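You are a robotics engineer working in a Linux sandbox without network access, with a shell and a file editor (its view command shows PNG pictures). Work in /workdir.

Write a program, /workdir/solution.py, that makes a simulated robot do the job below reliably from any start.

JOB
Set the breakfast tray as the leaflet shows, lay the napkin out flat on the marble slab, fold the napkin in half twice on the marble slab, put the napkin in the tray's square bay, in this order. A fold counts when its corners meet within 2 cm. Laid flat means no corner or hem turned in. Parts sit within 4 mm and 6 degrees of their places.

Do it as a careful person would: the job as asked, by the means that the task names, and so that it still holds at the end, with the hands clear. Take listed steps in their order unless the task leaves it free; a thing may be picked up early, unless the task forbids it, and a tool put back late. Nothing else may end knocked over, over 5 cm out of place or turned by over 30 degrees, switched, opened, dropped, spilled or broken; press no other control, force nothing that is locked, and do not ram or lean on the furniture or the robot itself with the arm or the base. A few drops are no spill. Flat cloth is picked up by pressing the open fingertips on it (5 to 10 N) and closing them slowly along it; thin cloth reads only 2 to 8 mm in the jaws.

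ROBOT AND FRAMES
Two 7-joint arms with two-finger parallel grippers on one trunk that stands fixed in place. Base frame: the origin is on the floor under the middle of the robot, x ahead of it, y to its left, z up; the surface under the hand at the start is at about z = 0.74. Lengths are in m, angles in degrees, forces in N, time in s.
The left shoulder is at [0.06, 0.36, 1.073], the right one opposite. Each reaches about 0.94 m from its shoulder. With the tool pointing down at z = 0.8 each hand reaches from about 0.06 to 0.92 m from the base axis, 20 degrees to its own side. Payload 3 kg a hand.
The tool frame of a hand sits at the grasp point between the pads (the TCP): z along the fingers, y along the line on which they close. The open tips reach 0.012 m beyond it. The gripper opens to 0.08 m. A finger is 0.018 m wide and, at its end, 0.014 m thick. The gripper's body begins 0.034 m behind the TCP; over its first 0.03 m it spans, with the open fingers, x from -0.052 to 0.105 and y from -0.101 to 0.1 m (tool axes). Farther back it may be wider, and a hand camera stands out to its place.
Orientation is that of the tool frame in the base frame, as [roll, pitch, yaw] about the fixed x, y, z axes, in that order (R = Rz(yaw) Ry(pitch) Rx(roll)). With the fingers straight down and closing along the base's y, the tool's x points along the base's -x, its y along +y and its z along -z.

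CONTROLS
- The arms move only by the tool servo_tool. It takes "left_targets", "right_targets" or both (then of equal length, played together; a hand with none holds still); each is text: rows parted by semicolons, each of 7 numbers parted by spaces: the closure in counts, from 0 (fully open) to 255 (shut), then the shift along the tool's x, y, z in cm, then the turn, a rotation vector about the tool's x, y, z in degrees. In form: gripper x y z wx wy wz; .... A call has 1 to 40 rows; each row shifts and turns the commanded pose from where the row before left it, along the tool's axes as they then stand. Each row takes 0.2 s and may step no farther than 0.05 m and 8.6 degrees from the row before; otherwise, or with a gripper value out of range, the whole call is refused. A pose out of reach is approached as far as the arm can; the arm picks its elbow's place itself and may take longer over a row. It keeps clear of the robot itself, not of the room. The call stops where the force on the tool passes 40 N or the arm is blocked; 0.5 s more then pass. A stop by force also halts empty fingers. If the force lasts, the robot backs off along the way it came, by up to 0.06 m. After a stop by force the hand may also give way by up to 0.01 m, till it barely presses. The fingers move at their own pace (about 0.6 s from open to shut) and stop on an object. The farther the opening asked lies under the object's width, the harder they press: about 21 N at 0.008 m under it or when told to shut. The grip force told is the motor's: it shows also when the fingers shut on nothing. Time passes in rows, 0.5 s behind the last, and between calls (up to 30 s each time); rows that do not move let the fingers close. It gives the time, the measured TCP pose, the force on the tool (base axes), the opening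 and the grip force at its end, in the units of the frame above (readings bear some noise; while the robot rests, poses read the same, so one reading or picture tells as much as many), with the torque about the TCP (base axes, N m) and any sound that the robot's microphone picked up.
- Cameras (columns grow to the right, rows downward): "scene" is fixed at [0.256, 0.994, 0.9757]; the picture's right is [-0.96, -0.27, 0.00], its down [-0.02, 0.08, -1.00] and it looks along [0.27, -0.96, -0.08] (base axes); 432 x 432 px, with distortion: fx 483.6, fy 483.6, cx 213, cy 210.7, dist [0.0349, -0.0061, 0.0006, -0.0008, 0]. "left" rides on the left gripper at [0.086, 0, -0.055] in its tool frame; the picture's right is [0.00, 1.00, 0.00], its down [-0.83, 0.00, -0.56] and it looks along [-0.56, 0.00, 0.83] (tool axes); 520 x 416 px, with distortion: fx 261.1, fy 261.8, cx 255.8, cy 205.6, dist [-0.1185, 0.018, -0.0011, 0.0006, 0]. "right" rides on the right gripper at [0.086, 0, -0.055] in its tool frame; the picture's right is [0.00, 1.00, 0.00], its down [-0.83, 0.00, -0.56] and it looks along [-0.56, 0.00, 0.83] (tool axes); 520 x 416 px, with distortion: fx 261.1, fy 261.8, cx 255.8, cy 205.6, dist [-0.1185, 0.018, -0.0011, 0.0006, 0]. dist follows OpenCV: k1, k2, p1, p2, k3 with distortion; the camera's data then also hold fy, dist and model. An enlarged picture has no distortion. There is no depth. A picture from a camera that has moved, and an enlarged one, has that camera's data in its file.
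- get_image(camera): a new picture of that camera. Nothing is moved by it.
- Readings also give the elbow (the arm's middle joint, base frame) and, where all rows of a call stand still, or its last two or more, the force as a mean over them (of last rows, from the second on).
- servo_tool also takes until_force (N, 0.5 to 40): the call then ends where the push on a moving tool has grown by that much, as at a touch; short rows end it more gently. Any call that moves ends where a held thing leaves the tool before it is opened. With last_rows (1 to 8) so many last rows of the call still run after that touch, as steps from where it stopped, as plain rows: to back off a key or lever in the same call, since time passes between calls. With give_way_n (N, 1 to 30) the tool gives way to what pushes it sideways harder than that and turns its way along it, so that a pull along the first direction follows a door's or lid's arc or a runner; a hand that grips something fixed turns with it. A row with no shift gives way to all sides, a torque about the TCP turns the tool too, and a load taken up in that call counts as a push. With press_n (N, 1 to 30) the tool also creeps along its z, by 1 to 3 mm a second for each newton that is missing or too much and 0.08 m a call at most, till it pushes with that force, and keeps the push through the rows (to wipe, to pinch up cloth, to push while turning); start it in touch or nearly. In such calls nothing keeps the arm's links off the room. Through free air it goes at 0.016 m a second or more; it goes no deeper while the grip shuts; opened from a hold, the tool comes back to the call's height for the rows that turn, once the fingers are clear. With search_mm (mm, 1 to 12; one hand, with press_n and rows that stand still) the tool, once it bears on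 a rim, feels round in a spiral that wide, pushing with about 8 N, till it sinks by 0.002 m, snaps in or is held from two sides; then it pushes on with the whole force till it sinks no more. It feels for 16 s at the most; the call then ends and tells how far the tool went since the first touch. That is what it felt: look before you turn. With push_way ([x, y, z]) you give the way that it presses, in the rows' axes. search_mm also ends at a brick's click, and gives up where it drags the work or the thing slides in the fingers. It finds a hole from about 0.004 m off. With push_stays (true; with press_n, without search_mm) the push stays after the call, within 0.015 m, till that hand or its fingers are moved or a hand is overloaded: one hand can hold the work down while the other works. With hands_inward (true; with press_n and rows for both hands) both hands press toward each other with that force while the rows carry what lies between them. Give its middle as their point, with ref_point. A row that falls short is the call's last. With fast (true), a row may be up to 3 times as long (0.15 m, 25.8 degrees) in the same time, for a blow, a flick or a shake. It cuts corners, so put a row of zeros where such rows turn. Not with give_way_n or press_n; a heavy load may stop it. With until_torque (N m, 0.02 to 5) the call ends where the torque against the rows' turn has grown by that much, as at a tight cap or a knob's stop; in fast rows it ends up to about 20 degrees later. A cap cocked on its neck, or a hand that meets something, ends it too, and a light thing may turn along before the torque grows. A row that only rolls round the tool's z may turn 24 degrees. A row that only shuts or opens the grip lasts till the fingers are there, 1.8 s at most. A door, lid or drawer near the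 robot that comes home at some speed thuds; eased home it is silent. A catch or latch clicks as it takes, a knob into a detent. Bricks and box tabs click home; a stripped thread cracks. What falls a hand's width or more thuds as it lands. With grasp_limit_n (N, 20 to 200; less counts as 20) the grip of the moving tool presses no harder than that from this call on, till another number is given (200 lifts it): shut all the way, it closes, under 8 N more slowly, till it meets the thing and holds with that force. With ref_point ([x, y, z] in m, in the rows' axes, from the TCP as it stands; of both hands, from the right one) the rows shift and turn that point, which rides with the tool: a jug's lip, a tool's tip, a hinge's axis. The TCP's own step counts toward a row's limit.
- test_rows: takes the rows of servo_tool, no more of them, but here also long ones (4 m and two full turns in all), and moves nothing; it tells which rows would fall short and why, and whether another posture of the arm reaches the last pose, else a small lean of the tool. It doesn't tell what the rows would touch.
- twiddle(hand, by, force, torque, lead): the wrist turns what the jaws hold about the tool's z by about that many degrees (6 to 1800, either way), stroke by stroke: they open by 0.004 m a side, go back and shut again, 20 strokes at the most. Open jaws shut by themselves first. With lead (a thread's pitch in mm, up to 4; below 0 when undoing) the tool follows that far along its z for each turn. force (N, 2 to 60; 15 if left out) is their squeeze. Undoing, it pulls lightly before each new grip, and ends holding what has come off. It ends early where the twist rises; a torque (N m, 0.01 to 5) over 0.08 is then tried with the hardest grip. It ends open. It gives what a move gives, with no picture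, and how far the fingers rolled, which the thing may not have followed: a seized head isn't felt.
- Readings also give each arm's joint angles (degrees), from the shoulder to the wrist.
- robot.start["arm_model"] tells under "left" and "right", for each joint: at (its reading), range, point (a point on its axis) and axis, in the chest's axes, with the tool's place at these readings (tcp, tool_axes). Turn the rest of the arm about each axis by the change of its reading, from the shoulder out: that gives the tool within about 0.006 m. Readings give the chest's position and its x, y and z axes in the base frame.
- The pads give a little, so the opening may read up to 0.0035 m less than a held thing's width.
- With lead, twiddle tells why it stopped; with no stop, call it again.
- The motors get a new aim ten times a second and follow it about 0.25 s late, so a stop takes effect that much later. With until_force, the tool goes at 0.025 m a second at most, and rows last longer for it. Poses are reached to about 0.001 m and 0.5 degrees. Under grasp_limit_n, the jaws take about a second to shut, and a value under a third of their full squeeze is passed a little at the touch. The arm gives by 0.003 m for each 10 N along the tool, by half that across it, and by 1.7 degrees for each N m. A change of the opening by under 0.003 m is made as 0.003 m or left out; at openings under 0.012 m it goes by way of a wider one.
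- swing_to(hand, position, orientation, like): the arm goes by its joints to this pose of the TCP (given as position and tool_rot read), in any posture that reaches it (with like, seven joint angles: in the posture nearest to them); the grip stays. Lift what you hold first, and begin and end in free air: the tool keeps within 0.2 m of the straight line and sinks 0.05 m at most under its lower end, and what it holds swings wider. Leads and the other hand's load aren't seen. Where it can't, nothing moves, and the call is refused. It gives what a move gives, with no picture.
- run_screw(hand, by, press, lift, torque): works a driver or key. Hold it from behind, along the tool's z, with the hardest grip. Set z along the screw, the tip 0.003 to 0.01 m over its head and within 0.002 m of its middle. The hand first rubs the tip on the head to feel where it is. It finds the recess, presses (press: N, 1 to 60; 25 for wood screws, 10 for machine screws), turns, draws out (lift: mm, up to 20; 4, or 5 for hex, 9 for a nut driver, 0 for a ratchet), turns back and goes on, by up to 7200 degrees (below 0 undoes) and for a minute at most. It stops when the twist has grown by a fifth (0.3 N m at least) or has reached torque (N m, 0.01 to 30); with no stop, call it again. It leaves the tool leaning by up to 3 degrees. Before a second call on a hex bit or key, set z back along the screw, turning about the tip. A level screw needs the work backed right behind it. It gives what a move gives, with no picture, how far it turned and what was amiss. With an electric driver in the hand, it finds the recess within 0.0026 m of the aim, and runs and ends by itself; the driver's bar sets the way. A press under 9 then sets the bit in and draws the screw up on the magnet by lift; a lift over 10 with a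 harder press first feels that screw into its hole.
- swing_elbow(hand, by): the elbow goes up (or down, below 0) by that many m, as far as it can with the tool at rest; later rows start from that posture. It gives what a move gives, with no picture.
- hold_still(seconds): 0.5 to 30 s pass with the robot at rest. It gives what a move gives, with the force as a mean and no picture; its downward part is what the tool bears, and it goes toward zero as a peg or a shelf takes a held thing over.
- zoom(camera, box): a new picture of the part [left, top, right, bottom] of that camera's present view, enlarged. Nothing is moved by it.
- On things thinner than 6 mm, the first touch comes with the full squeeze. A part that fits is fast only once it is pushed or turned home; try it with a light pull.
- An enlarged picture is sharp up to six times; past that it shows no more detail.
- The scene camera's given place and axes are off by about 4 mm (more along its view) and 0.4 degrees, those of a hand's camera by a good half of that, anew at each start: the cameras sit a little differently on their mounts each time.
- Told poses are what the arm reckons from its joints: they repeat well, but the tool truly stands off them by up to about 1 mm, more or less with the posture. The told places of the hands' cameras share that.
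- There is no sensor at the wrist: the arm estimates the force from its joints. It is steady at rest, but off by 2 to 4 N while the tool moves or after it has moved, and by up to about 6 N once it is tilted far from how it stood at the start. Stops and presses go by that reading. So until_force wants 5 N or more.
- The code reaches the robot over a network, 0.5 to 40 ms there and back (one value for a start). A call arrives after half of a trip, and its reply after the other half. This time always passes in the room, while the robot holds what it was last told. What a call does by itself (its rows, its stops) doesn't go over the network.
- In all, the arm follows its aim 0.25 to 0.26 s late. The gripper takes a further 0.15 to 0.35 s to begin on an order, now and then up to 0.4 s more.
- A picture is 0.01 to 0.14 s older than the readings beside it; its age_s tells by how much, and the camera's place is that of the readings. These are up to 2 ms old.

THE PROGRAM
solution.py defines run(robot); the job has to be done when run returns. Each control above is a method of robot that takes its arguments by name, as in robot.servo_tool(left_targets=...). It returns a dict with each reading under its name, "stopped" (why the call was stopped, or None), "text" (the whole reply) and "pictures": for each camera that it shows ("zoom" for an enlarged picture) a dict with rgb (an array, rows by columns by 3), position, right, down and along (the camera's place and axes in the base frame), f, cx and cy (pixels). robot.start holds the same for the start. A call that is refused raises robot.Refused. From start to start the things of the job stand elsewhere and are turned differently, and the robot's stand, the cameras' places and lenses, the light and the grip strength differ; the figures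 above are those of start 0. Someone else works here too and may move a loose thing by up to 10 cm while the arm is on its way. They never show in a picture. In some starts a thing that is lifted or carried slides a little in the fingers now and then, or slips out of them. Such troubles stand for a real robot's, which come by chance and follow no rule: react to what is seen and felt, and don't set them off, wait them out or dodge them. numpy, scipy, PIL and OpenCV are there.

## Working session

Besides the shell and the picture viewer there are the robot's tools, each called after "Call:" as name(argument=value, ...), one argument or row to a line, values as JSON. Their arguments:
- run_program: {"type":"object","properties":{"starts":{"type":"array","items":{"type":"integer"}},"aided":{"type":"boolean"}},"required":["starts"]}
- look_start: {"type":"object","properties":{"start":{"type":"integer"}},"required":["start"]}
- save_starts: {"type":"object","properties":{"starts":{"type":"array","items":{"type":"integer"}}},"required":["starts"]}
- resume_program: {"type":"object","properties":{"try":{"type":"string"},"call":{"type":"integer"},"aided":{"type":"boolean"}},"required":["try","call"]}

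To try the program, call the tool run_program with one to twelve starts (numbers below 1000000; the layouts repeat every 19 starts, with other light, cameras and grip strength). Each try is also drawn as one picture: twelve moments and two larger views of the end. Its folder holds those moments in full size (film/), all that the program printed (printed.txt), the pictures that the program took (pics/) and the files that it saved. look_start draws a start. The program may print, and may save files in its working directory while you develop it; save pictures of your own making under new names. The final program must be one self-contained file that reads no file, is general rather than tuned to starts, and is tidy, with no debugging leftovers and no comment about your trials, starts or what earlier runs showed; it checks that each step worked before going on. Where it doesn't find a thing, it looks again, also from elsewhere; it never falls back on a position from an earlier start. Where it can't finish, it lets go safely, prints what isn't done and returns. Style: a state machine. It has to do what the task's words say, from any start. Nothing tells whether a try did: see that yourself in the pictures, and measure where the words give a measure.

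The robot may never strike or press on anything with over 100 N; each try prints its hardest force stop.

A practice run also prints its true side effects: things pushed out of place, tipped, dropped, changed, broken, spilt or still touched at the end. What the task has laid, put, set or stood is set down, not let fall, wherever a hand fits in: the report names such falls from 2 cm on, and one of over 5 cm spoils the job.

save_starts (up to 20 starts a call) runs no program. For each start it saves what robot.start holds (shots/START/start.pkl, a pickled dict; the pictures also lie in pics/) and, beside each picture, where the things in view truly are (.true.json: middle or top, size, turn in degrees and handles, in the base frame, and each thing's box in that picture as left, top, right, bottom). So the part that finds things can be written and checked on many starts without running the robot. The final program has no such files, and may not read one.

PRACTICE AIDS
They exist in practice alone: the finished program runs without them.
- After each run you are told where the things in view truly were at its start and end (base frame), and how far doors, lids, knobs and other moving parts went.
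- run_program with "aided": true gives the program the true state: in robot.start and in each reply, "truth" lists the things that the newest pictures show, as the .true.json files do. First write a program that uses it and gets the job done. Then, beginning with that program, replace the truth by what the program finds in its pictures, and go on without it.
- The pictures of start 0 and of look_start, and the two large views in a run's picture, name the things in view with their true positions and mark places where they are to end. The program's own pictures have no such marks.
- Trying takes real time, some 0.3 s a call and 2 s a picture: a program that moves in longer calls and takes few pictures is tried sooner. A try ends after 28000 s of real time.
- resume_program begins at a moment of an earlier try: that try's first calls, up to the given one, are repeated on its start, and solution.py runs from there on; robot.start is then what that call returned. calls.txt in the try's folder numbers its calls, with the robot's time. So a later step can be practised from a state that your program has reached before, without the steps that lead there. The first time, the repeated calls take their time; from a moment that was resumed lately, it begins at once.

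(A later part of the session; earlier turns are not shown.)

```bash
cd /workdir; cat src/30_parts.py; cat /tmp/g12.py | head -60; ls -la --time-style=full-iso runs/066_start*/printed.txt runs/065_start*/printed.txt; for d in runs/066_start*; do echo $d $(tail -1 $d/calls.txt | cut -c1-60) $(ls -l --time-style=full-iso $d/pics | awk 'NR>1{print $7}' | sort | sed -n '1p;$p'); done
```

```text
# ---------------------------------------------------------------- finding the round parts

Find = collections.namedtuple("Find", "foot axis score")


class Shape:
    """A round part: its profile (radius, height), rims and ring of holes in mm, and its colour against the marble."""

    CORE = 0.85

    def __init__(self, profile, rims, tint, tint_spread, holes=0.0):
        self.profile, self.rims = np.array(profile) / 1000, np.reshape(rims, (-1, 2)) / 1000
        self.radius, self.height = self.profile.max(0)
        self.holes = holes / 1000
        self.tint, self.tint_spread = np.array(tint), np.array(tint_spread)
        self.skin = np.concatenate([lift(r * unit(np.arange(0, 360, 5)), z) for r, z in self.profile])
        self.outlines = np.array([self._outline(slant) for slant in range(0, 181, 2)])

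    def radius_at(self, height):
        return np.interp(height, self.profile[:, 1], self.profile[:, 0])

    def body(self, foot, axis):
        """The points of the part's skin as it stands at that foot, along that axis."""
        across = np.cross(axis, [0.6, 0.8, 0.3])
        across /= norm(across)
        return foot + self.skin[::3] @ np.array([across, np.cross(axis, across), axis])

    def _outline(self, slant):
        """Points and outward normals of the edges that show from this far off the part's axis."""
        s, c = np.sin(np.radians(slant)), np.cos(np.radians(slant))
        plane = np.array([[0, 1, 0], [-c, 0, s]])
        offsets = self.skin - [0, 0, self.height / 2]
        flat = offsets @ plane.T / (0.13 - offsets @ [s, 0, c])[:, None]
        first = cv2.convexHull(flat.astype(np.float32), returnPoints=False)[:, 0]
        second = np.roll(first, -1)
        middle = (self.skin[first] + self.skin[second]) / 2
        on_skin = norm(middle[:, :2]) < self.radius_at(middle[:, 2]) + 0.001
        run = np.append(0, np.cumsum(norm(flat[second] - flat[first]) * on_skin + 1e-12))
        at = np.interp(np.linspace(0, run[-1], 48, endpoint=False) + run[-1] / 96, run, np.arange(len(run)))
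        a, b, share = first[at.astype(int)], second[at.astype(int)], (at % 1)[:, None]
        points = [self.skin[a] + share * (self.skin[b] - self.skin[a])]
        normals = [unit(bearing(flat[b] - flat[a]) - 90) @ plane]
        for r, z in self.rims:
            outward = lift(unit(np.arange(0, 360, 20)), 0.0)
            points.append(r * outward + [0, 0, z])
            normals.append(outward)
        return np.concatenate(points), np.concatenate(normals)

    def edges(self, view, feet, axis):
        """The edge points and normals of the part at each of these places, as the view has them."""
        sight = view.position - feet - axis * self.height / 2
        rise = np.sum(sight * axis, -1, keepdims=True)
        toward = sight - rise * axis + 1e-9
        slant = np.degrees(np.arctan2(norm(toward), rise[:, 0]))
        toward /= norm(toward)[:, None]
        frames = np.stack([toward, np.cross(axis, toward), np.broadcast_to(axis, toward.shape)], 1)
        table = self.outlines[np.round(slant / 2).astype(int)] @ frames[:, None]
        return table[:, 0] + feet[:, None], table[:, 1]

    def colour_match(self, view, points, normals, feet, axis):
        """How well the colours within the outline suit the part, from 0 to 1."""
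        core = (feet + axis * self.height * self.CORE)[:, None]
        inside, seen = view.tones_at(core + (points[:, :48:4] - core) * np.tile([0.3, 0.6, 0.85], 4)[:, None])
        around = view.tones_at(points[:, :48:4] + 0.006 * normals[:, :48:4])[0]
        tone = np.sum(inside * seen[..., None], 1) / np.maximum(seen.sum(1), 1)[:, None]
        tone[:, 2] -= np.median(around[..., 2], 1)
        return 1 / (1 + (norm((tone - self.tint) / self.tint_spread) / 2.2) ** 4)

    def score(self, views, feet, axis, reach, coloured=True, sharp=False):
        """How well the part at each of these places agrees with the views, from 0 to 1."""
        total, weight = np.zeros(len(feet)), np.zeros(len(feet))
        for view in views:
            points, normals = self.edges(view, feet, axis)
            contrast, seen = view.contrast(points, normals, reach, sharp)
            if coloured:
                contrast, seen = contrast[:, :48], seen[:, :48]
            share = np.mean(contrast * seen, 1)
            total += share * self.colour_match(view, points, normals, feet, axis) if coloured else share
            weight += seen.mean(1)
        return total / np.maximum(weight, 0.7)

    def likely(self, views, places, rise, most):
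        """The places over which some view shows about the part's colour, at that height."""
        misfit = np.full(len(places), np.inf)
        ring, core = lift(unit(np.arange(0, 360, 90)), 0.0), (places + UP * rise)[:, None]
        for view in views:
            inside, seen = view.tones_at(core + ring * self.radius * 0.6)
            around = view.tones_at(core + ring * (self.radius + 0.012))[0]
            tone = inside.mean(1) - np.median(around, 1) * [0, 0, 1]
            off = norm((tone - self.tint) / self.tint_spread)
            misfit = np.minimum(misfit, np.where(seen.all(1), off, np.inf))
        return places[np.argsort(misfit)[:most]]

    def refine(self, views, foot, axis=UP, steps=(0.001, 0.0004, 0.00015)):
        """The place near this one, on the same level, at which the edges fit best."""
        for step in steps:
            feet = foot + lift(make_grid((-3, -3), (3, 3), 1).reshape(-1, 2) * step, 0.0)
            foot = feet[self.score(views, feet, axis, max(0.0007, 1.5 * step), coloured=False).argmax()]
        return foot

    def hole_match(self, view, feet):
        """How plainly the six dark holes show in the top of the upright part at each place, from 0 to 1."""
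        rings = lift(self.holes * np.array([1, 0.4, 1.5])[:, None, None] * unit(np.arange(0, 360, 10)), self.height)
        shade = view.tones_at(feet[:, None, None] + rings)[0][..., 2].reshape(-1, 3, 6, 6)
        plain = np.concatenate([np.roll(shade[:, 0], 3, 2), shade[:, 1], shade[:, 2]], 1)
        depth = np.max(np.sort(plain, 1)[:, 1] - np.sort(shade[:, 0], 1)[:, -2], 1)
        return np.tanh(np.maximum(depth, 0) / 0.08)

    def find_close(self, view, foot):
        """Where a close view shows the upright part, within a centimetre of this place, and how well."""
        feet = foot + lift(make_grid((-0.01, -0.01), (0.01, 0.01), 0.0008).reshape(-1, 2), 0.0)
        if self.holes:
            scores = self.hole_match(view, feet)
            if scores.max() > 0.65:
                return feet[scores.argmax()], scores.max()
        foot = self.refine([view], feet[self.score([view], feet, UP, 0.0015, coloured=False).argmax()])
        return foot, self.score([view], foot[None], UP, 0.0012, coloured=False)[0]

    def find(self, views, places):
        """The foot and axis of the upright part at the best of these places, and its score."""
        feet = self.likely(views, places, self.height * self.CORE, 1200)
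        foot = self.refine(views, feet[self.score(views, feet, UP, 0.003, sharp=True).argmax()])
        return Find(foot, UP, self.score(views, foot[None], UP, 0.002, sharp=True)[0])

    def rated(self, views, foot, axis):
        """The part at this one place, with a score that does not mind a patterned ground but wants a closed outline."""
        total, weight = 0.0, 0.0
        for view in views:
            points, normals = self.edges(view, foot[None], axis)
            contrast, seen = (values[0, :48] for values in view.contrast(points, normals, 0.002))
            if seen.mean() > 0.6:
                weakest = ndimage.uniform_filter1d(np.where(seen, contrast, 0.6), 9, mode="wrap").min()
                colour = self.colour_match(view, points, normals, foot[None], axis)[0]
                total += (contrast[seen].mean() + weakest) / 2 * colour
                weight += 1
        return Find(foot, axis, total / max(weight, 2))


class Fallen(Shape):
    """The same part on its side, where its flank may show another colour.

    A lie is the place of its middle, the heading from its foot to its top, and the slope of that line.
    """

    CORE = 0.5

    def __init__(self, shape, *flank):
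        vars(self).update(vars(shape))
        self.tint, self.tint_spread = np.array(flank or (shape.tint, 1.3 * shape.tint_spread))
        self.top_yellow = shape.tint[1] if flank else None

    def foot_and_axis(self, lies):
        level, rise = np.moveaxis(unit(lies[..., 4]), -1, 0)
        axis = lift(level[..., None] * unit(lies[..., 3]), rise)
        return lies[..., :3] - axis * self.height / 2, axis

    def settle(self, views, lie, spread):
        """The lie, about that far from the given one at the most, in which the edges fit best."""
        chance = np.random.default_rng(0)
        for step in np.geomspace(spread, 0.0004, 9):
            lies = lie + chance.normal(size=(300, 5)) * step * [1, 1, 1, 2500, 1500]
            lies[:, 2] = np.maximum(lies[:, 2], TABLE + self.radius_at(self.height / 2) - 0.002)
            scores = self.score(views, *self.foot_and_axis(lies), max(0.001, 0.8 * step), coloured=False)
            lie = lies[np.argsort(0.001 * np.abs(lies[:, 4]) - scores)[:12]].mean(0)
        return lie

    def find(self, views, places):
        """The foot and axis of the lying part at the best of these places, or on the cloth over it, and its score."""
        places = np.concatenate([places[::3], places[::6] + 0.016 * UP])
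        middles = self.likely(views, places, self.radius, 14000) + UP * self.radius
        lies = np.array([[*middle, heading, 0] for middle in middles for heading in range(0, 180, 30)])
        scores = np.concatenate([self.score(views, *self.foot_and_axis(some), 0.0035)
                                 for some in np.array_split(lies, 8)])
        finds = []
        while len(finds) < 6 and scores.max() > 0:
            lie = lies[scores.argmax()]
            scores[norm(lies[:, :2] - lie[:2]) < 0.04] = 0
            finds.append(self.rated(views, *self.foot_and_axis(self.settle(views, lie, 0.004))))
        return max(finds, key=lambda find: find.score, default=Find(places[0], UP, 0.0))

    def top_sign(self, views, foot, axis):
        """Above zero where the end face is as yellow as this part's top, below zero where it is as dull as its foot."""
        top = foot + axis * self.height
        facing = max(views, key=lambda view: (view.position - top) @ axis)
        if self.top_yellow is None or (facing.position - top) @ axis < 0.04:
            return 0.0
        return facing.tones_at(top[None])[0][0, 1] - self.top_yellow + 0.13

    def right_way_round(self, views, foot, axis):
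        """The foot and axis of the part that lies about so, or end for end, as close views show it."""
        finds = []
        for way in (axis, -axis):
            lie = np.array([*(foot + axis * self.height / 2), bearing(way), np.degrees(np.arcsin(way[2]))])
            place = self.foot_and_axis(self.settle(views, lie, 0.005))
            edges = self.score(views, place[0][None], place[1], 0.0012, coloured=False)[0]
            finds.append(Find(*place, edges + 0.3 * self.top_sign(views, *place)))
        print("  lying", *[(f.foot, f.axis, round(f.score, 3)) for f in finds])  #dev
        return max(finds, key=lambda find: find.score)[:2]


CUP = [(19.8, 0), (20.5, 3), (20.7, 8), (12, 20), (19, 27), (24.3, 45), (23.5, 46)]
EGG = [(6, 0), (12, 3), (17, 9), (20.2, 16), (21.2, 23), (20.5, 32), (17.5, 41), (12, 49), (7.5, 52.5), (2, 54)]
POT = [(20, 0), (22.1, 2.5), (21.9, 35), (20.5, 41), (20.5, 51), (19.8, 52)]
BEAKER = [(22, 0), (22.7, 1.5), (27.1, 65.5), (26, 66)]
SHAKER = [(13.7, 0), (15, 2), (14.8, 45), (13.9, 53.6), (9.9, 58)]
SHAPES = {
    "egg cup": Shape(CUP, [(20.4, 46)], (0.25, 1.1, -0.5), (0.07, 0.3, 0.5)),
    "egg": Shape(EGG, [], (0.25, 0.26, 0.0), (0.035, 0.04, 0.4)),
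    "honey pot": Shape(POT, [], (0.19, 0.8, -0.2), (0.08, 0.16, 0.4)),
    "beaker": Shape(BEAKER, [(23.6, 66)], (-0.42, -0.4, -1.1), (0.15, 0.12, 0.6)),
    "butter pot": Shape([(15, 0), (16.3, 2), (16.8, 28)], [(13.4, 28)], (0.04, 0.44, -0.2), (0.05, 0.1, 0.3)),
    "salt shaker": Shape(SHAKER, [], (0.02, 0.02, 0.3), (0.04, 0.05, 0.3), holes=5.0),
    "pepper shaker": Shape(SHAKER, [], (0.07, 0.04, -0.65), (0.06, 0.07, 0.3)),
    "egg rest": Shape([(27, 0), (27, 18)], [(20, 18)], (0.21, 0.34, -0.45), (0.06, 0.08, 0.35)),
}
FLANKS = {"honey pot": ((0.22, 0.5, -0.35), (0.07, 0.15, 0.4)), "butter pot": ((-0.2, 0.31, -0.3), (0.1, 0.12, 0.4))}
FALLEN = {name: Fallen(shape, *FLANKS.get(name, ())) for name, shape in SHAPES.items() if name != "egg rest"}
import sys,glob,json,re; sys.path.insert(0,'/workdir')
from solution import *
import solution as S
from PIL import Image
LAY={0:(.495,-.06),9:(.495,-.06),2:(.545,-.06),13:(.545,-.06),14:(.545,-.06),11:(.545,-.11),15:(.545,.04),16:(.545,.04),4:(.545,.09),1:(.595,-.06),7:(.595,-.06),3:(.595,-.01),17:(.595,-.01),10:(.595,.04),18:(.595,.04),5:(.645,-.06),12:(.645,-.06),6:(.645,-.01),8:(.645,-.01)}
class A: pass
def views(run):
    white=np.array([.11,.12]); n=int(run.split('start')[1]); slab=np.array([*LAY[n%19],0])
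    for k,p in enumerate(sorted(glob.glob(f'/workdir/runs/{run}/pics/*_zoom.png'),key=lambda p:int(re.search(r'(\d+)_zoom',p)[1]))):
        j=json.load(open(p[:-3]+'json')); j['rgb']=np.array(Image.open(p).convert('RGB'))
        tool=np.array([0,0,3.,0,0,0]); View._unhidden=lambda s:np.pad(np.ones((s.rgb.shape[0]-2,s.rgb.shape[1]-2),np.uint8),1)
        v=View(j,tool,.08,np.zeros(9),white)
        if k==0: white=marble_tint([v],to_world(slab,make_grid((-.2,-.22),(.12,.22),.004))); v=View(j,tool,.08,np.zeros(9),white)
        yield p.split('/')[-1][:-9],v,slab
def walk(run):
    cell=A(); cell.arms=None; cell.room=Room(); n=NapkinHandler(cell); n.kinds=None
    for name,v,slab in views(run):
        r=cell.room; r.slab=slab; r.leaflet=slab+[.165,0,0]; r.tray=slab+[-.007,-.346,0]
        n.view=v; n.sheet=find_sheet(v,n.ground(),0)
        if not n.sheet: continue
        if n.reaches_edge(): continue
        if n.has_size(0): n.folds=0; n.lies_flat(.8); yield name,0,n
        elif n.has_size(2) and n.kinds:
            n.folds=2
            if n.near_bay(): n.sheet=find_sheet(v,n.ground(),90)
            yield name,3 if n.near_bay() else 2,n
        elif n.kinds:
            n.sheet=find_sheet(v,n.ground(),-90)
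            if n.has_size(1): n.folds=1; yield name,1,n
if __name__=='__main__':
  for run in sys.argv[1:]:
    out=[]
    for name,k,n in walk(run):
        if k: out.append('%s k%d s=%.0f [%.0f %.0f]'%(name,k,1000*max(layer_shift(n.view,t) for t in n.top_corners().values()),*n.sheet.size*1000))
        else: out.append('flat')
    print(run[-3:],' | '.join(out),flush=True)
-rw-r--r-- 1 agent agent   56 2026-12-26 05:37:24.983850810 +0000 runs/065_start400/printed.txt
-rw-r--r-- 1 agent agent  344 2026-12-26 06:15:37.227528074 +0000 runs/065_start401/printed.txt
-rw-r--r-- 1 agent agent 1274 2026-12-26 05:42:59.611058874 +0000 runs/065_start402/printed.txt
-rw-r--r-- 1 agent agent  125 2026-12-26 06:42:29.765803339 +0000 runs/065_start403/printed.txt
-rw-r--r-- 1 agent agent   56 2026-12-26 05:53:48.327810034 +0000 runs/065_start404/printed.txt
-rw-r--r-- 1 agent agent   56 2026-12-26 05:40:46.101400428 +0000 runs/065_start405/printed.txt
-rw-r--r-- 1 agent agent   56 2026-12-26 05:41:00.985232176 +0000 runs/065_start406/printed.txt
-rw-r--r-- 1 agent agent  128 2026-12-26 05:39:38.138607045 +0000 runs/065_start407/printed.txt
-rw-r--r-- 1 agent agent   56 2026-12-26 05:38:52.520724450 +0000 runs/065_start408/printed.txt
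-rw-r--r-- 1 agent agent  119 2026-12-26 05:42:43.211473765 +0000 runs/065_start409/printed.txt
-rw-r--r-- 1 agent agent   56 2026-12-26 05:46:09.879981275 +0000 runs/065_start410/printed.txt
-rw-r--r-- 1 agent agent   56 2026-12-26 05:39:17.652588049 +0000 runs/065_start411/printed.txt
-rw-r--r-- 1 agent agent 1451 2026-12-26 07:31:03.923368865 +0000 runs/066_start412/printed.txt
-rw-r--r-- 1 agent agent  119 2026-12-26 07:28:51.947571487 +0000 runs/066_start413/printed.txt
-rw-r--r-- 1 agent agent 1592 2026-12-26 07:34:16.463378069 +0000 runs/066_start414/printed.txt
-rw-r--r-- 1 agent agent   56 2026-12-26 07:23:44.231347845 +0000 runs/066_start415/printed.txt
-rw-r--r-- 1 agent agent  406 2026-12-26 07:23:26.236288220 +0000 runs/066_start416/printed.txt
-rw-r--r-- 1 agent agent  121 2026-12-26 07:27:48.721051072 +0000 runs/066_start417/printed.txt
-rw-r--r-- 1 agent agent  321 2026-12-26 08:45:02.091581037 +0000 runs/066_start418/printed.txt
-rw-r--r-- 1 agent agent 1619 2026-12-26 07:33:51.159376860 +0000 runs/066_start421/printed.txt
-rw-r--r-- 1 agent agent   56 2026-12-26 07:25:06.896064755 +0000 runs/066_start422/printed.txt
-rw-r--r-- 1 agent agent  196 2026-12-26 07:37:02.900708503 +0000 runs/066_start429/printed.txt
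runs/066_start412 922 1583.8 s swing_elbow 00:00:00.000000000 00:00:00.000000000
runs/066_start413 577 1075.5 s servo_tool 00:00:00.000000000 00:00:00.000000000
runs/066_start414 1124 1737.6 s swing_elbow 00:00:00.000000000 00:00:00.000000000
runs/066_start415 537 956.3 s swing_elbow 00:00:00.000000000 00:00:00.000000000
runs/066_start416 600 1033.6 s servo_tool 00:00:00.000000000 00:00:00.000000000
runs/066_start417 663 1129.9 s servo_tool 00:00:00.000000000 00:00:00.000000000
runs/066_start418 1330 2659.2 s servo_tool 00:00:00.000000000 00:00:00.000000000
runs/066_start421 1158 1783.2 s swing_elbow 00:00:00.000000000 00:00:00.000000000
runs/066_start422 571 984.2 s servo_tool 00:00:00.000000000 00:00:00.000000000
runs/066_start429 790 1328.7 s servo_tool 00:00:00.000000000 00:00:00.000000000
```

```bash
cd /workdir; ls runs/066_start414 runs/066_start414/film; ls runs/066_start414/pics | grep png | sed -n '1,400p' | tr '\n' ' ' | cut -c1-3000; echo; cat runs/066_start414/pics/010_right.json 2>/dev/null | head -50; cat /tmp/p402.py | head -40; cat /tmp/rect.py
```

```text
runs/066_start414:
calls.txt
film
film.png
pics
printed.txt
solution.py

runs/066_start414/film:
00_0s.png
01_60s.png
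02_97s.png
03_173s.png
04_267s.png
05_421s.png
06_589s.png
07_826s.png
08_1021s.png
09_1268s.png
10_1486s.png
11_1738s.png
000_left.png 000_right.png 000_scene.png 004_right.png 006_right.png 009_right.png 013_right.png 017_right.png 021_right.png 028_left.png 031_left.png 036_left.png 040_left.png 043_left.png 047_left.png 050_left.png 055_left.png 059_left.png 064_left.png 077_right.png 080_right.png 085_right.png 094_right.png 1002_right.png 1007_left.png 1010_left.png 1013_left.png 1016_left.png 1019_left.png 101_left.png 1022_left.png 1026_left.png 1033_right.png 1036_right.png 1039_right.png 1044_left.png 1047_left.png 1050_left.png 1053_left.png 1058_right.png 1061_right.png 1065_right.png 1068_right.png 106_left.png 1073_left.png 1077_left.png 1080_left.png 1083_left.png 1086_left.png 1089_left.png 1093_left.png 1099_right.png 1102_right.png 1105_right.png 1110_left.png 1114_left.png 111_left.png 1120_right.png 1123_right.png 1127_right.png 1131_right.png 1136_left.png 1139_left.png 1142_left.png 1145_left.png 1148_left.png 1151_left.png 1155_left.png 1162_right.png 1166_right.png 1170_right.png 1175_left.png 1179_left.png 124_right.png 127_right.png 132_right.png 141_right.png 148_left.png 153_left.png 158_left.png 170_right.png 176_right.png 180_right.png 189_right.png 196_left.png 200_left.png 205_left.png 217_right.png 222_right.png 227_right.png 235_right.png 240_right.png 245_right.png 249_right.png 258_right.png 262_right.png 265_right.png 270_right.png 274_right.png 282_right.png 285_right.png 288_right.png 291_right.png 297_left.png 301_left.png 304_left.png 307_left.png 310_left.png 313_left.png 317_left.png 324_right.png 327_right.png 330_right.png 336_left.png 339_left.png 342_left.png 346_left.png 352_right.png 355_right.png 358_right.png 364_left.png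 367_left.png 370_left.png 374_left.png 377_left.png 380_left.png 384_left.png 391_right.png 395_right.png 399_right.png 405_left.png 408_left.png 411_left.png 414_left.png 419_right.png 422_right.png 426_right.png 430_right.png 435_left.png 438_left.png 441_left.png 444_left.png 447_left.png 450_left.png 454_left.png 461_right.png 464_right.png 467_right.png 473_left.png 476_left.png 481_right.png 484_right.png 487_right.png 490_right.png 495_left.png 498_left.png 502_left.png 505_left.png 508_left.png 511_left.png 515_left.png 521_right.png 524_right.png 527_right.png 533_left.png 536_left.png 539_left.png 542_left.png 547_right.png 550_right.png 554_right.png 558_right.png 563_left.png 566_left.png 569_left.png 572_left.png 575_left.png 578_left.png 582_left.png 588_right.png 592_right.png 595_right.png 600_left.png 603_left.png 606_left.png 609_left.png 616_right.png 619_right.png 623_right.png 626_right.png 631_left.png 634_left.png 637_left.png 640_left.png 643_left.png 646_left.png 650_left.png 657_right.png 660_right.png 663_right.png 668_left.png 671_left.png 674_left.png 677_left.png 684_right.png 687_right.png 691_right.png 694_right.png 699_left.png 702_left.png 705_left.png 708_left.png 711_left.png 714_left.png 718_left.png 725_right.png 728_right.png 731_right.png 736_left.png 739_left

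import sys; sys.path.insert(0,'/workdir')
import numpy as np
np.set_printoptions(precision=3,suppress=True,linewidth=200)
from solution import *
class A: pass
cell=A(); cell.room=Room(); cell.arms=A(); cell.park=lambda h:0
room=cell.room
room.slab=np.array([.595,-.01,0]); room.tray=np.array([.626,-.409,0]); room.leaflet=np.array([.757,-.005,-1])
s=TraySetter(cell)
for n in ORDER[:-1]:
    s.seated.append(n); room.parts[n]=(s.seat_of(n),UP)
room.parts['pepper shaker']=(np.array([.506,-.149,TABLE]),UP)
room.napkin=make_grid((.45,-.05),(.67,.16),.003).reshape(-1,2)
name='pepper shaker'
print(s.seat_of(name))
for dx in (0,.002,.004,.006):
  room.slab=np.array([.595,-.01+dx,0])
  room.chart(without=[name])
  for pitch in (0,12,24,36,-12,-24):
    print(dx,pitch,[(round(w,2),p[3]) for w,p in s.stances('right',name,s.seat_of(name),pitch,.04)[:4]], len(s.stances('right',name,room.parts[name][0],pitch,.048)))
print('----')
room.slab=np.array([.595,-.01,0]); room.tray=np.array([.588,-.356,0])
for n in ORDER[:-1]: room.parts[n]=(s.seat_of(n),UP)
room.parts[name]=(np.array([.505,-.147,TABLE]),UP)
cell.arms.reaches=lambda p:True
plan=s.plan('right',name,[s.seat_of(name)]); print(plan)
foot=room.parts.pop(name)[0]; room.chart(); grip=s.grip_at(plan.take,foot,UP); shape=SHAPES[name]
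skin=np.concatenate([hand_points(.03),shape.body(*grip),[grip[0]]])
for p in room.routes(plan.take,s.upright_at(plan.put,grip,s.seat_of(name)+UP*.018),skin,TABLE+.055)[0]:
    print(p, np.round((p[2]-.044-TABLE)*1000))
import sys,json,cv2,numpy as np
def load(p):
    j=json.load(open(p+'.json')); im=cv2.imread(p+'.png'); return j,im
def proj(j,P):
    A=np.array([j['right'],j['down'],j['along']]).T
    d=(P-np.array(j['position']))@A; x,y=d[...,0]/d[...,2],d[...,1]/d[...,2]
    k=j.get('dist',[0]*5); r2=x*x+y*y; s=1+k[0]*r2+k[1]*r2*r2
    return np.stack([x*s*j['f']+j['cx'],y*s*j.get('fy',j['f'])+j['cy']],-1).astype(np.float32)
def rect(p,x0,x1,y0,y1,z=.74,s=.001):
    j,im=load(p); X,Y=np.meshgrid(np.arange(x1,x0,-s),np.arange(y1,y0,-s),indexing='ij')
    o=cv2.remap(im,proj(j,np.stack([X,Y,0*X+z],-1)),None,cv2.INTER_CUBIC)
    for y in np.arange(np.ceil(y0*20)/20,y1,.05):
        c=int((y1-y)/s); cv2.line(o,(c,0),(c,8),(0,255,0)); cv2.putText(o,'%.2f'%y,(c-16,20),0,.35,(0,255,0))
    for x in np.arange(np.ceil(x0*20)/20,x1,.05):
        c=int((x1-x)/s); cv2.line(o,(0,c),(8,c),(0,255,0)); cv2.putText(o,'%.2f'%x,(10,c+4),0,.35,(0,255,0))
    return o
if __name__=='__main__':
    d='/workdir/runs/065_start402/pics/'
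    a=np.hstack([rect(d+n+'_right',.4,.95,-.75,-.25) for n in('387','390')])
    b=np.hstack([cv2.imread(d+n+'_right.png')[:, :500] for n in('387','393')])
    cv2.imwrite('/tmp/a.png',np.vstack([a[:,:1000],b]))
```

```bash
cd /workdir; cat src/10_base.py; cat src/40_room.py
```

```text
"""Sets the breakfast tray, lays the napkin flat, folds it twice and puts it in the tray's bay."""
import collections
import contextlib
import copy
import enum
import itertools

import cv2
import numpy as np
from scipy import ndimage, optimize
from scipy.spatial.transform import Rotation

TABLE = 0.74
UP = np.array([0.0, 0.0, 1.0])
HANDS = ("left", "right")
SIDE = {"left": 1, "right": -1}
OTHER = {"left": "right", "right": "left"}
SHOULDER = {"left": np.array([0.06, 0.36]), "right": np.array([0.06, -0.36])}
WRIST_RANGE = {"left": (-195, 105), "right": (-105, 195)}
OPEN = 0.08
TIP = 0.012
CAMERA_AT = np.array([0.0855, 0.0, -0.054])
CAMERA_PITCH = 34.0


class Trouble(Exception):
    """A step did not work out."""


# ---------------------------------------------------------------- geometry

def unit(degrees):
    a = np.radians(degrees)
    return np.stack([np.cos(a), np.sin(a)], -1)


def bearing(v):
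    v = np.asarray(v)
    return np.degrees(np.arctan2(v[..., 1], v[..., 0]))


def wrap(degrees, period=360.0):
    return (degrees + period / 2) % period - period / 2


def norm(v):
    return np.linalg.norm(v, axis=-1)


def lift(xy, z):
    xy = np.asarray(xy, float)[..., :2]
    return np.concatenate([xy, np.broadcast_to(z, xy.shape[:-1])[..., None]], -1)


def to_world(frame, points):
    """Points given in a planar frame (x, y, heading) as points of the base frame."""
    points = np.array(points, float)
    points[..., :2] = frame[:2] + points[..., :1] * unit(frame[2]) + points[..., 1:2] * unit(frame[2] + 90)
    return points


def to_frame(frame, points):
    points = np.array(points, float)
    d = points[..., :2] - frame[:2]
    points[..., :2] = np.stack([d @ unit(frame[2]), d @ unit(frame[2] + 90)], -1)
    return points


def pose(xy, z, yaw, pitch=0.0, lean=(0.0, 0.0)):
    """A tool pose as (x, y, z, yaw, tilt about x, tilt about y).

    Yaw is the way the camera faces. Pitch tilts the wrist that way, about the closing line; lean tilts it
    toward a direction of the base frame, by the vector's length in degrees.
    """
    toward = pitch * unit(yaw) + lean
    return np.array([xy[0], xy[1], z, yaw, -toward[1], toward[0]], float)


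def shifted(p, dx=0.0, dy=0.0, dz=0.0):
    return p + [dx, dy, dz, 0, 0, 0]


def at_height(p, z):
    return shifted(p, dz=z - p[2])


def axes(p):
    tilt = Rotation.from_rotvec([p[4], p[5], 0], degrees=True)
    return (tilt * Rotation.from_euler("z", p[3], degrees=True)).as_matrix() @ np.diag([-1.0, 1.0, -1.0])


def pose_from(position, rot, near_yaw):
    matrix = Rotation.from_euler("xyz", rot, degrees=True).as_matrix()
    up = -matrix[:, 2]
    axis = np.cross([0, 0, 1], up)
    tilt = axis / max(norm(axis), 1e-9) * np.arccos(np.clip(up[2], -1, 1))
    yaw = bearing(-(Rotation.from_rotvec(-tilt).as_matrix() @ matrix)[:, 0])
    return np.array([*position, near_yaw + wrap(yaw - near_yaw), *np.degrees(tilt[:2])])


def viewpoint(target, distance, yaw, slant=0.0):
    """The pose whose camera looks at a table point from that far, slanted from straight down."""
    p = pose((0, 0), 0, yaw, CAMERA_PITCH - slant)
    back = np.array([*(-np.sin(np.radians(slant)) * unit(yaw)), np.cos(np.radians(slant))])
    p[:3] = lift(target, TABLE) + distance * back - axes(p) @ CAMERA_AT
    return p


def wrist_allows(hand, p):
    low, high = WRIST_RANGE[hand]
    return low <= p[3] - bearing(p[:2] - SHOULDER[hand]) <= high


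# ---------------------------------------------------------------- pictures

def box_points(x, y, z):
    return np.array([[a, b, c] for a in x for b in y for c in z])


class View:
    """A picture of a hand camera with its place, corrected by that camera's calibration.

    Its tones are the logs of red over green and of green over blue, both zero on marble, and of the brightness.
    """

    def __init__(self, picture, tool, opening, correction, white):
        self.rgb, self.white = picture["rgb"], white
        self.size = np.array(self.rgb.shape[1::-1])
        self.focal = np.array([picture["f"], picture.get("fy", picture["f"])])
        self.middle = np.array([picture["cx"], picture["cy"]])
        self.dist = np.array(picture.get("dist", np.zeros(5)), float)
        self.told_position = np.array(picture["position"], float)
        self.told_axes = np.array([picture["right"], picture["down"], picture["along"]], float).T
        self.tool, self.opening, self.floor = tool, opening, 0.0
        self.correct(correction)
        self.free = self._unhidden()
        log = np.log(cv2.GaussianBlur(self.rgb.astype(np.float32), (0, 0), 0.9) + 8)
        red, green, blue = np.moveaxis(log, -1, 0)
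        self.tones = np.float32(np.stack([red - green - white[0], green - blue - white[1], log.mean(-1)], -1))

    def correct(self, correction):
        """Applies a shift and a turn of the camera on its mount, and a shift in the base frame."""
        self.correction = correction
        self.position = self.told_position + self.told_axes @ correction[:3] + correction[6:]
        self.axes = self.told_axes @ Rotation.from_rotvec(correction[3:6]).as_matrix()

    def project(self, points):
        d = np.float32((np.asarray(points) - self.position) @ self.axes)
        depth = np.maximum(d[..., 2], 1e-3)
        x, y = np.clip(d[..., 0] / depth, -2, 2), np.clip(d[..., 1] / depth, -2, 2)
        k1, k2, p1, p2, _ = self.dist.tolist()
        r2 = x * x + y * y
        k = 1 + k1 * r2 + k2 * r2 * r2
        bent = [x * k + 2 * p1 * x * y + p2 * (r2 + 2 * x * x), y * k + p1 * (r2 + 2 * y * y) + 2 * p2 * x * y]
        return np.stack(bent, -1) * self.focal + self.middle

    def ground(self, pixels, z=TABLE):
        """Where the rays of these pixels meet the level z."""
        flat = ((np.asarray(pixels, float) - self.middle) / self.focal).reshape(-1, 1, 2)
        rays = lift(cv2.undistortPoints(flat, np.eye(3), self.dist)[:, 0], 1.0) @ self.axes.T
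        return (self.position + rays * ((z - self.position[2]) / rays[:, 2:]))[:, :2]

    def _unhidden(self):
        """The pixels that the hand's own fingers and body leave free."""
        free = np.ones(self.rgb.shape[:2], np.uint8)
        gap = self.opening / 2
        blocks = [box_points((-0.03, 0.022), (y, y + 0.04), (-0.04, -0.032)) for y in np.arange(-0.1, 0.09, 0.04)]
        for s in (-1, 1):
            pad = box_points((-0.011, 0.011), (s * (gap - 0.002), s * (gap + 0.016)), (-0.009, 0.014))
            root = box_points((-0.012, 0.012), (s * (gap + 0.004), s * (gap + 0.028)), (-0.04, -0.026))
            blocks += [pad, np.vstack([pad[::2], root])]
        for block in blocks:
            self._hide(free, self.tool[:3] + block @ axes(self.tool).T)
        free[[0, -1]] = free[:, [0, -1]] = 0
        return free

    def _hide(self, free, points):
        cv2.fillConvexPoly(free, cv2.convexHull(np.round(self.project(points)).astype(np.int32)), 0)

    def behind(self, bodies, floor=0.0):
        """The same view without what lies under the floor, or what these bodies, each given by its points, cover."""
        view = copy.copy(self)
        view.free, view.floor = self.free.copy(), floor
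        for points in bodies:
            self._hide(view.free, points)
        return view

    def sample(self, image, pixels, border=cv2.BORDER_REPLICATE):
        flat = np.asarray(pixels, np.float32).reshape(-1, 2)
        padded = np.pad(flat, ((0, -len(flat) % 512), (0, 0))).reshape(-1, 512, 2)
        values = cv2.remap(image, padded, None, cv2.INTER_LINEAR, borderMode=border)
        return values.reshape(-1, *image.shape[2:])[:len(flat)].reshape(*pixels.shape[:-1], *image.shape[2:])

    def sees(self, pixels):
        return self.sample(self.free, pixels, cv2.BORDER_CONSTANT) > 0

    def tones_at(self, points):
        """The tones at these points, and which of the points are in sight."""
        pixels = self.project(points)
        return self.sample(self.tones, pixels), self.sees(pixels) & (points[..., 2] > self.floor)

    def contrast(self, points, normals, reach, sharp=False):
        """How plainly an edge shows across each point, from 0 to 1, and which of the points are in sight.

        With sharp, what goes on changing outside the edge, as in soft shade or in print, does not count.
        """
        weights = np.float32([2.5, 2.0, 1.0])
        (inner, seen), (outer, seen_too) = (self.tones_at(points + s * reach * normals) for s in (-1, 1))
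        step = norm((inner - outer) * weights)
        noise = norm((self.tones_at(points + 3 * reach * normals)[0] - outer) * weights) if sharp else 0.0
        return (step - noise) / (step + noise + 0.15), seen & seen_too


def make_grid(low, high, step):
    x, y = (np.arange(a, b + step / 2, step) for a, b in zip(low, high))
    return np.stack(np.meshgrid(x, y, indexing="ij"), -1)


# ---------------------------------------------------------------- the arms

FELL_SHORT = "it fell short"


def counts(opening):
    return int(round(np.clip(255 * (1 - opening / OPEN), 0, 255)))


class Arms:
    """Moves the hands to poses of the base frame and takes their pictures."""

    def __init__(self, robot):
        self.robot = robot
        self.reading = robot.start
        self.aim = {hand: np.zeros(6) for hand in HANDS}
        self.aim = {hand: self.measured(hand) for hand in HANDS}
        self.closure = {hand: counts(self.opening(hand)) for hand in HANDS}
        self.correction = {hand: np.zeros(9) for hand in HANDS}
        self.white = {hand: np.array([0.11, 0.12]) for hand in HANDS}
        self.lens = {}

    def measured(self, hand):
        return pose_from(self.reading[hand + "_position"], self.reading[hand + "_tool_rot"], self.aim[hand][3])

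    def opening(self, hand):
        return self.reading[hand + "_grip_width"]

    def force(self, hand): return np.array(self.reading.get(hand + "_mean force", self.reading[hand + "_force"]))  #dev
    def _track(self, paths, step, turn):
        """The poses, row by row, that take each hand through its waypoints in step with the other."""
        tracks = {hand: [self.aim[hand]] for hand in paths}
        for goals in zip(*paths.values()):
            spans = [goal - track[-1] for goal, track in zip(goals, tracks.values())]
            n = max(max(norm(s[:3]) / step, np.hypot(s[3], norm(s[4:])) * 1.15 / turn) for s in spans)
            n = max(1, int(np.ceil(n - 1e-6)))
            for span, track in zip(spans, tracks.values()):
                start = track[-1]
                track += [start + span * (i + 1) / n for i in range(n)]
        return tracks

    def _rows(self, hand, track, closure=None):
        """The rows of a track, in the course of which the fingers go evenly to the closure, if one is given."""
        rows = []
        closures = np.linspace(self.closure[hand], self.closure[hand] if closure is None else closure, len(track))
        for a, b, fingers in zip(track, track[1:], closures[1:]):
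            shift = axes(a).T @ (b[:3] - a[:3]) * 100
            turn = Rotation.from_matrix(axes(a).T @ axes(b)).as_rotvec(degrees=True)
            rows.append(f"{fingers:.0f} " + " ".join(f"{v:.4f}" for v in (*shift, *turn)))
        return rows

    def _servo(self, rows, **options):
        self.reading = self.robot.servo_tool(**{h + "_targets": ";".join(r) for h, r in rows.items()}, **options)
        if "40 N" in (self.reading["stopped"] or ""): print("HARD", self.reading["clock"], options, self.reading["stopped"][:150])  #dev
        return self.reading["stopped"]

    def move_both(self, paths, step=0.045, turn=8.4, settle=0, **options):
        """Runs the waypoints of one hand or both. Tells why the move ended early, or None."""
        tracks = self._track(paths, step, turn)
        tracks = {hand: track + [track[-1]] * settle for hand, track in tracks.items()}
        for first in range(0, len(next(iter(tracks.values()))) - 1, 40):
            part = {hand: track[first:first + 41] for hand, track in tracks.items()}
            stopped = self._servo({hand: self._rows(hand, track) for hand, track in part.items()}, **options)
            for hand, track in part.items():
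                self.aim[hand] = track[-1]
                miss = self.measured(hand) - track[-1]
                if stopped or norm(miss[:3]) > 0.003 or norm(miss[3:]) > 1.5:
                    self.aim[hand] = self.measured(hand)
                if not stopped and (norm(miss[:3]) > 0.012 or norm(miss[3:]) > 5):
                    stopped = FELL_SHORT
                    print("SHORT", hand, miss, track[-1], [l for l in self.reading["text"].split("\n") if "reach" in l or hand + "_joint" in l])  #dev
            if stopped:
                return stopped
        return None

    def move(self, hand, *waypoints, **options):
        return self.move_both({hand: waypoints}, **options)

    def twist(self, hand):
        """How far the upper arm or the forearm is rolled out of the arm's upright plane."""
        return np.abs(self.reading[hand + "_joint angles"])[[2, 4]].max()

    def raise_elbow(self, hand):
        if self.twist(hand) > 25:
            print("  elbow", hand, self.reading[hand + "_joint angles"], self.reading["clock"], end=" ")  #dev
            with contextlib.suppress(self.robot.Refused):
                self.reading = self.robot.swing_elbow(hand=hand, by=0.2)
            print("->", self.reading[hand + "_joint angles"], self.reading["clock"], np.round((self.measured(hand) - self.aim[hand]) * [1000, 1000, 1000, 1, 1, 1], 1))  #dev

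    def swing(self, hand, goal, roll=0.0):
        """Goes to the goal by the joints, into the posture with the elbow upright and the forearm rolled that far."""
        rot = Rotation.from_matrix(axes(goal)).as_euler("xyz", degrees=True)
        s, aside = SIDE[hand], float(bearing(goal[:2] - SHOULDER[hand]))
        like = [-s * aside, 0, 0, 145, roll, 40, s * (float(goal[3]) - aside) - roll]
        try:
            self.reading = self.robot.swing_to(hand=hand, position=goal[:3].tolist(), orientation=rot.tolist(),
                                               like=like)
        except self.robot.Refused as refusal:
            raise Trouble(f"the {hand} arm finds no way back") from refusal
        self.aim[hand] = goal.copy()
        self.aim[hand] = self.measured(hand)
        print("  SWING", hand, self.aim[hand], self.reading[hand + "_joint angles"])  #dev

    def home_in(self, hand, goal, tolerance=0.0006):
        """Takes out what a free hand's measured pose still lacks of the goal."""
        for _ in range(3):
            miss = goal - self.measured(hand)
            if norm(miss[:3]) < tolerance and norm(miss[3:]) < 0.6:
                break
            if self.move(hand, self.aim[hand] + miss, settle=1):
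                return
        self.aim[hand] = goal.copy()

    def reaches(self, paths):
        """Whether the arms can follow these waypoints from where they are."""
        if not all(wrist_allows(hand, p) for hand, path in paths.items() for p in path):
            return False
        tracks = self._track(paths, 0.15, 30)
        rows = {hand + "_targets": ";".join(self._rows(hand, track)) for hand, track in tracks.items()}
        try:
            return "fall short" not in self.robot.test_rows(**rows)["text"]
        except self.robot.Refused:
            return False

    def set_opening(self, hand, opening):
        """The opening that the next move goes to."""
        self.closure[hand] = counts(opening)

    def grip(self, hands, *openings, **options):
        """Takes the fingers of these hands through the openings while the arms stand still."""
        for hand in hands:
            self.set_opening(hand, openings[-1])
        return self._servo({hand: [f"{counts(w)} 0 0 0 0 0 0" for w in openings] for hand in hands}, **options)

    def move_fingers(self, goals, opening, steps, **options):
        """Takes the fingers evenly to that opening while their hands move to the goals."""
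        rows = {hand: self._rows(hand, np.linspace(self.aim[hand], goal, steps + 1), counts(opening))
                for hand, goal in goals.items()}
        for hand, goal in goals.items():
            self.set_opening(hand, opening)
            rows[hand] += self._rows(hand, [goal] * 3)
        stopped = self._servo(rows, **options)
        for hand, goal in goals.items():
            self.aim[hand] = self.measured(hand) if stopped or options else goal
        return stopped

    def look(self, hand):
        picture = self.robot.get_image(camera=hand)["pictures"][hand]
        return View(picture, self.measured(hand), self.opening(hand), self.correction[hand], self.white[hand])

    def zoom(self, hand, points):
        """An enlarged picture that takes in these points, as far as the camera sees them."""
        whole = self.lens.get(hand) or self.look(hand)
        self.lens[hand] = whole
        tool = self.measured(hand)
        in_tool = (np.reshape(points, (-1, 3)) - tool[:3]) @ axes(tool)
        pixels = whole.project(whole.tool[:3] + in_tool @ axes(whole.tool).T)
        low, high = np.clip(pixels.min(0), 0, whole.size), np.clip(pixels.max(0), 0, whole.size)
        span = whole.size * np.clip(np.max((high - low) / whole.size), 0.17, 1.0)
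        corner = np.clip((low + high - span) / 2, 0, whole.size - span)
        box = [int(v) for v in (*corner, *(corner + span))]
        picture = self.robot.zoom(camera=hand, box=box)["pictures"]["zoom"]
        return View(picture, tool, self.opening(hand), self.correction[hand], self.white[hand])

# ---------------------------------------------------------------- the room and the way through it

def box_skin(x, y, z, gap=0.011):
    ticks = [np.linspace(*side, int(abs(side[1] - side[0]) / gap) + 2) for side in (x, y, z)]
    points = np.stack(np.meshgrid(*ticks, indexing="ij"), -1)
    inner = np.zeros(points.shape[:3], bool)
    inner[1:-1, 1:-1, 1:-1] = True
    return points[~inner]


PALM = np.concatenate([box_skin((-0.027, 0.027), (-0.102, 0.102), (-0.065, -0.034), 0.008),
                       box_skin((-0.033, 0.033), (-0.102, 0.102), (-0.11, -0.065)),
                       box_skin((-0.053, -0.027), (-0.018, 0.018), (-0.085, -0.046), 0.008),
                       box_skin((0.075, 0.112), (-0.015, 0.015), (-0.09, -0.05), 0.008),
                       box_skin((0.03, 0.075), (-0.006, 0.006), (-0.1, -0.068)),
                       box_skin((-0.055, 0.055), (-0.095, 0.095), (-0.16, -0.11), 0.02),
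                       box_skin((-0.06, 0.06), (-0.06, 0.06), (-0.28, -0.16), 0.02)])


def hand_points(opening):
    """The skin of a hand in its tool frame."""
    finger = np.concatenate([box_skin((-0.009, 0.009), (0, 0.015), (-0.01, TIP), 0.008),
                             box_skin((-0.011, 0.011), (0, 0.022), (-0.023, -0.01), 0.008),
                             box_skin((-0.012, 0.012), (0, 0.028), (-0.034, -0.023), 0.008)]) + [0, opening / 2, 0]
    return np.concatenate([PALM, finger, finger * [1, -1, 1]])


def arm_strain(hand, p):
    """Zero where the arm is at ease in this pose; it grows as the arm is stretched or folded, to 1 at its limit."""
    stretch = norm(p[:3] - 0.21 * axes(p)[:, 2] - lift(SHOULDER[hand], 1.073))
    folded = norm(p[:2] - 0.3 * axes(p)[:2, 2] - SHOULDER[hand])
    return max((stretch - 0.72) / 0.08, (0.38 - folded) / 0.13, 0.0)


class Room:
    """Where the things stand, and the heights that a hand has to stay above."""

    CELL = 0.0025
    LOW, HIGH = np.array([0.1, -0.9]), np.array([1.15, 0.9])
    MARGINS = (0.003, 0.006, 0.01, 0.015, 0.022)
    WALL = 0.393

    def __init__(self):
        self.slab = self.tray = self.leaflet = None
        self.parts = {}
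        self.napkin, self.napkin_height = np.zeros((0, 2)), 0.055
        self.busy_hand = np.zeros((0, 3))
        self.grid = make_grid(self.LOW, self.HIGH, self.CELL)
        self.relief = {}

    def on_slab(self, x=0.0, y=0.0):
        return to_world(self.slab, [x, y])

    def cells(self, points):
        index = np.round((points[..., :2] - self.LOW) / self.CELL).astype(int)
        return tuple(np.clip(index[..., i], 0, self.grid.shape[i] - 1) for i in (0, 1))

    def under_leaflet(self, points, margin=0.0):
        x, y = np.moveaxis(to_frame(self.leaflet, points[..., :2]), -1, 0)
        return (x > -margin) & (x < LEAFLET_DEPTH + margin) & (np.abs(y) < LEAFLET_WIDTH / 2 + margin)

    def chart(self, without=()):
        """Draws the heights anew, leaving out the named things."""
        top = np.full(self.grid.shape[:2], TABLE, np.float32)

        def raise_to(where, z):
            np.maximum(top, np.where(where, z, 0), out=top)

        x, y = np.moveaxis(to_frame(self.slab, self.grid), -1, 0)
        tray_side = to_frame(self.slab, to_world(self.tray, rectangle((0, 0), TRAY)))[:, 1].min()
        beside = (y > 0.475) | (y < min(-0.49, tray_side - 0.012))
        raise_to(beside & (x > -0.2), TABLE + 0.075)
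        raise_to(beside & (x > 0.1), np.minimum(TABLE + (x - 0.1) * 1.88, 1.01))
        x, y = np.moveaxis(to_frame(self.leaflet, self.grid), -1, 0)
        raise_to(self.under_leaflet(self.grid), TABLE + np.minimum(x / LEAFLET_RISE[0], LEAFLET_FACE) * LEAFLET_RISE[2])
        x, y = np.abs(np.moveaxis(to_frame(self.tray, self.grid), -1, 0))
        on_tray = (x < TRAY[0] / 2) & (y < TRAY[1] / 2)
        in_bay = np.abs(to_frame(self.tray, self.grid) - BAY).max(-1) < BAY_SIDE / 2
        raise_to(on_tray, np.where(in_bay, TRAY_FLOOR, DECK))
        raise_to(on_tray & (x > TRAY[0] / 2 - 0.01) & (y < 0.042), 0.773)
        if "napkin" not in without:
            cloth = np.zeros(top.shape, np.uint8)
            cloth[self.cells(self.napkin)] = 1
            raise_to(cv2.dilate(cloth, np.ones((3, 3))) > 0, TABLE + self.napkin_height)
        hand = np.zeros_like(top)
        np.maximum.at(hand, self.cells(self.busy_hand), self.busy_hand[:, 2])
        raise_to(True, cv2.morphologyEx(hand, cv2.MORPH_CLOSE, np.ones((9, 9))))
        for name, (foot, axis) in self.parts.items():
            if name not in without:
                shape = SHAPES[name]
                along = np.linspace(0, shape.height, 12)
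                for h, r in zip(along, shape.radius_at(along)):
                    centre = foot + axis * h
                    patch = tuple(slice(max(i - 13, 0), i + 14) for i in self.cells(centre))
                    disc = norm(self.grid[patch] - centre[:2]) < r + 0.001
                    top[patch] = np.maximum(top[patch], disc * (centre[2] + r * norm(axis[:2])))
        for margin in self.MARGINS:
            size = 2 * round(margin / self.CELL) + 1
            self.relief[margin] = cv2.dilate(top, cv2.getStructuringElement(cv2.MORPH_ELLIPSE, (size, size)))

    def headroom(self, p, skin, margin):
        """How far a hand's skin at this pose is above whatever lies within that margin of it."""
        points = p[:3] + skin @ axes(p).T
        return np.min(points[:, 2] - self.relief[margin][self.cells(points)])

    def off_wall(self, p, skin):
        return self.slab[0] + self.WALL - p[0] - np.max(skin @ axes(p)[0])

    def clearance(self, p, skin):
        """The widest of the margins that the hand keeps at this pose."""
        return next((m for m in self.MARGINS[::-1]
                     if self.off_wall(p, skin) > m and self.headroom(p, skin, m) > min(m, 0.004)), 0.0)

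    def routes(self, start, goal, skin, floor):
        """Ways from one pose to another that skim over everything, the lowest and shortest first.

        A way that runs low is for carrying a part. It leaves room over things for that to slide down in the fingers.
        """
        middle, low = (start + goal) / 2, floor < TABLE + 0.11
        vias = [[]] + [[np.append(self.on_slab(x, y), middle[2:])] for x in (-0.17, -0.08, 0.0, 0.08)
                       for y in to_frame(self.slab, middle[:2])[1] + np.array([-0.1, 0.0, 0.1])]
        vias += [[np.append(middle[:2], start[2:])], [np.append(middle[:2], goal[2:])]]
        found = []
        for via in vias:
            track = [start]
            for a, b in zip([start, *via], [*via, goal]):
                n = int(max(norm((b - a)[:2]) / 0.023, norm((b - a)[3:]) / 7)) + 1
                track += list(np.linspace(a, b, n + 1)[1:])
            track = np.array(track)
            gaps = [self.off_wall(p, skin) for p in track]
            if min(gaps) < min(0.015, gaps[0], gaps[-1]) - 0.001:
                continue
            need = np.array([p[2] - self.headroom(p, skin, 0.022) + 0.011 for p in track])
            spare = np.clip(need - floor, 0, 0.016 if low else 0.007)
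            need = ndimage.maximum_filter1d(np.maximum(need, floor) + spare, 3)
            run = np.append(0, np.cumsum(norm(np.diff(track[:, :2], axis=0)) + 1e-4))
            need[[0, -1]] = np.maximum(need[[0, -1]], [start[2], goal[2]])
            track[:, 2] = np.max(need - 0.8 * np.abs(run - run[:, None]), 1)
            if not low:
                track[:, 2] = np.maximum(track[:, 2], np.linspace(start[2], goal[2], len(track)))
            path = [track[0], *track, track[-1], goal] if track[0, 2] > start[2] + 0.004 else [*track[1:], goal]
            found.append((np.sum(track[:, 2] - floor + 0.012), path))
        return [path for _, path in sorted(found, key=lambda item: item[0])]


class Cell:
    """The arms in the room: moves that keep clear of things, and looks at them."""

    CRUISE = TABLE + 0.13

    def __init__(self, robot):
        self.arms, self.room = Arms(robot), Room()

    @staticmethod
    def parking(hand):
        return pose((0.42, 0.56 * SIDE[hand]), 1.07, 0)

    def travel(self, hand, goal, skin=None, floor=CRUISE, first_try=True):
        """Takes a hand to the goal over everything charted. False where the arm has no way there."""
        arms = self.arms
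        if not wrist_allows(hand, goal):
            return False
        if skin is None:
            skin = hand_points(max(arms.opening(hand), OPEN * (1 - arms.closure[hand] / 255)))
        for path in self.room.routes(arms.aim[hand], goal, skin, floor)[:4]:
            stride, highest = max(3, len(path) // 10), np.argmax([p[2] for p in path])
            if arms.reaches({hand: path[highest % stride:-1:stride] + [goal]}):
                stopped = arms.move(hand, *path, step=0.03, settle=2)
                if stopped and not (stopped == FELL_SHORT and first_try):
                    raise Trouble(f"the {hand} hand was stopped on its way ({stopped})")
                arms.raise_elbow(hand)
                return not stopped or self.travel(hand, goal, skin, floor, first_try=False)
        return False

    def park(self, hand):
        """Takes the hand out of the way and the arm to its usual posture."""
        arms, goal = self.arms, self.parking(hand)
        if norm((arms.aim[hand] - goal)[:3]) > 0.02:
            self.room.chart()
            if not self.travel(hand, goal):
                x, y, z, yaw = arms.aim[hand][:4]
                arms.move(hand, at_height(arms.aim[hand], max(z, TABLE + 0.1)), pose((max(x, 0.4), y), 1.05, yaw))
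                arms.swing(hand, goal)
            elif arms.twist(hand) > 30:
                arms.swing(hand, goal)

    @contextlib.contextmanager
    def keeping_off(self, hand):
        """Charts that hand for as long as the other one works beside it."""
        p = self.arms.aim[hand]
        self.room.busy_hand = p[:3] + hand_points(0) @ axes(p).T
        self.room.chart()
        try:
            yield
        finally:
            self.room.busy_hand = np.zeros((0, 3))
            self.room.chart()

    def view(self, hand, target, distance, yaw, slant):
        """A picture of the target from about that direction, or None where the arm cannot get there."""
        self.park(OTHER[hand])
        self.arms.set_opening(hand, OPEN)
        for nearer, flatter, turn in ((1, 0, 0), (1, 12, 0), (0.85, 20, 0), (0.85, 12, 25), (0.85, 12, -25)):
            p = viewpoint(target, distance * nearer, yaw + turn, slant + flatter)
            if self.room.clearance(p, hand_points(OPEN)) > 0.02 and self.travel(hand, p):
                return self.arms.look(hand)
        return None

    def views(self, hand, *spots):
        """Pictures of slab places, each given as x, y, distance, yaw and slant."""
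        views = [self.view(hand, self.room.on_slab(x, y), *way) for x, y, *way in spots]
        return [view for view in views if view]
```

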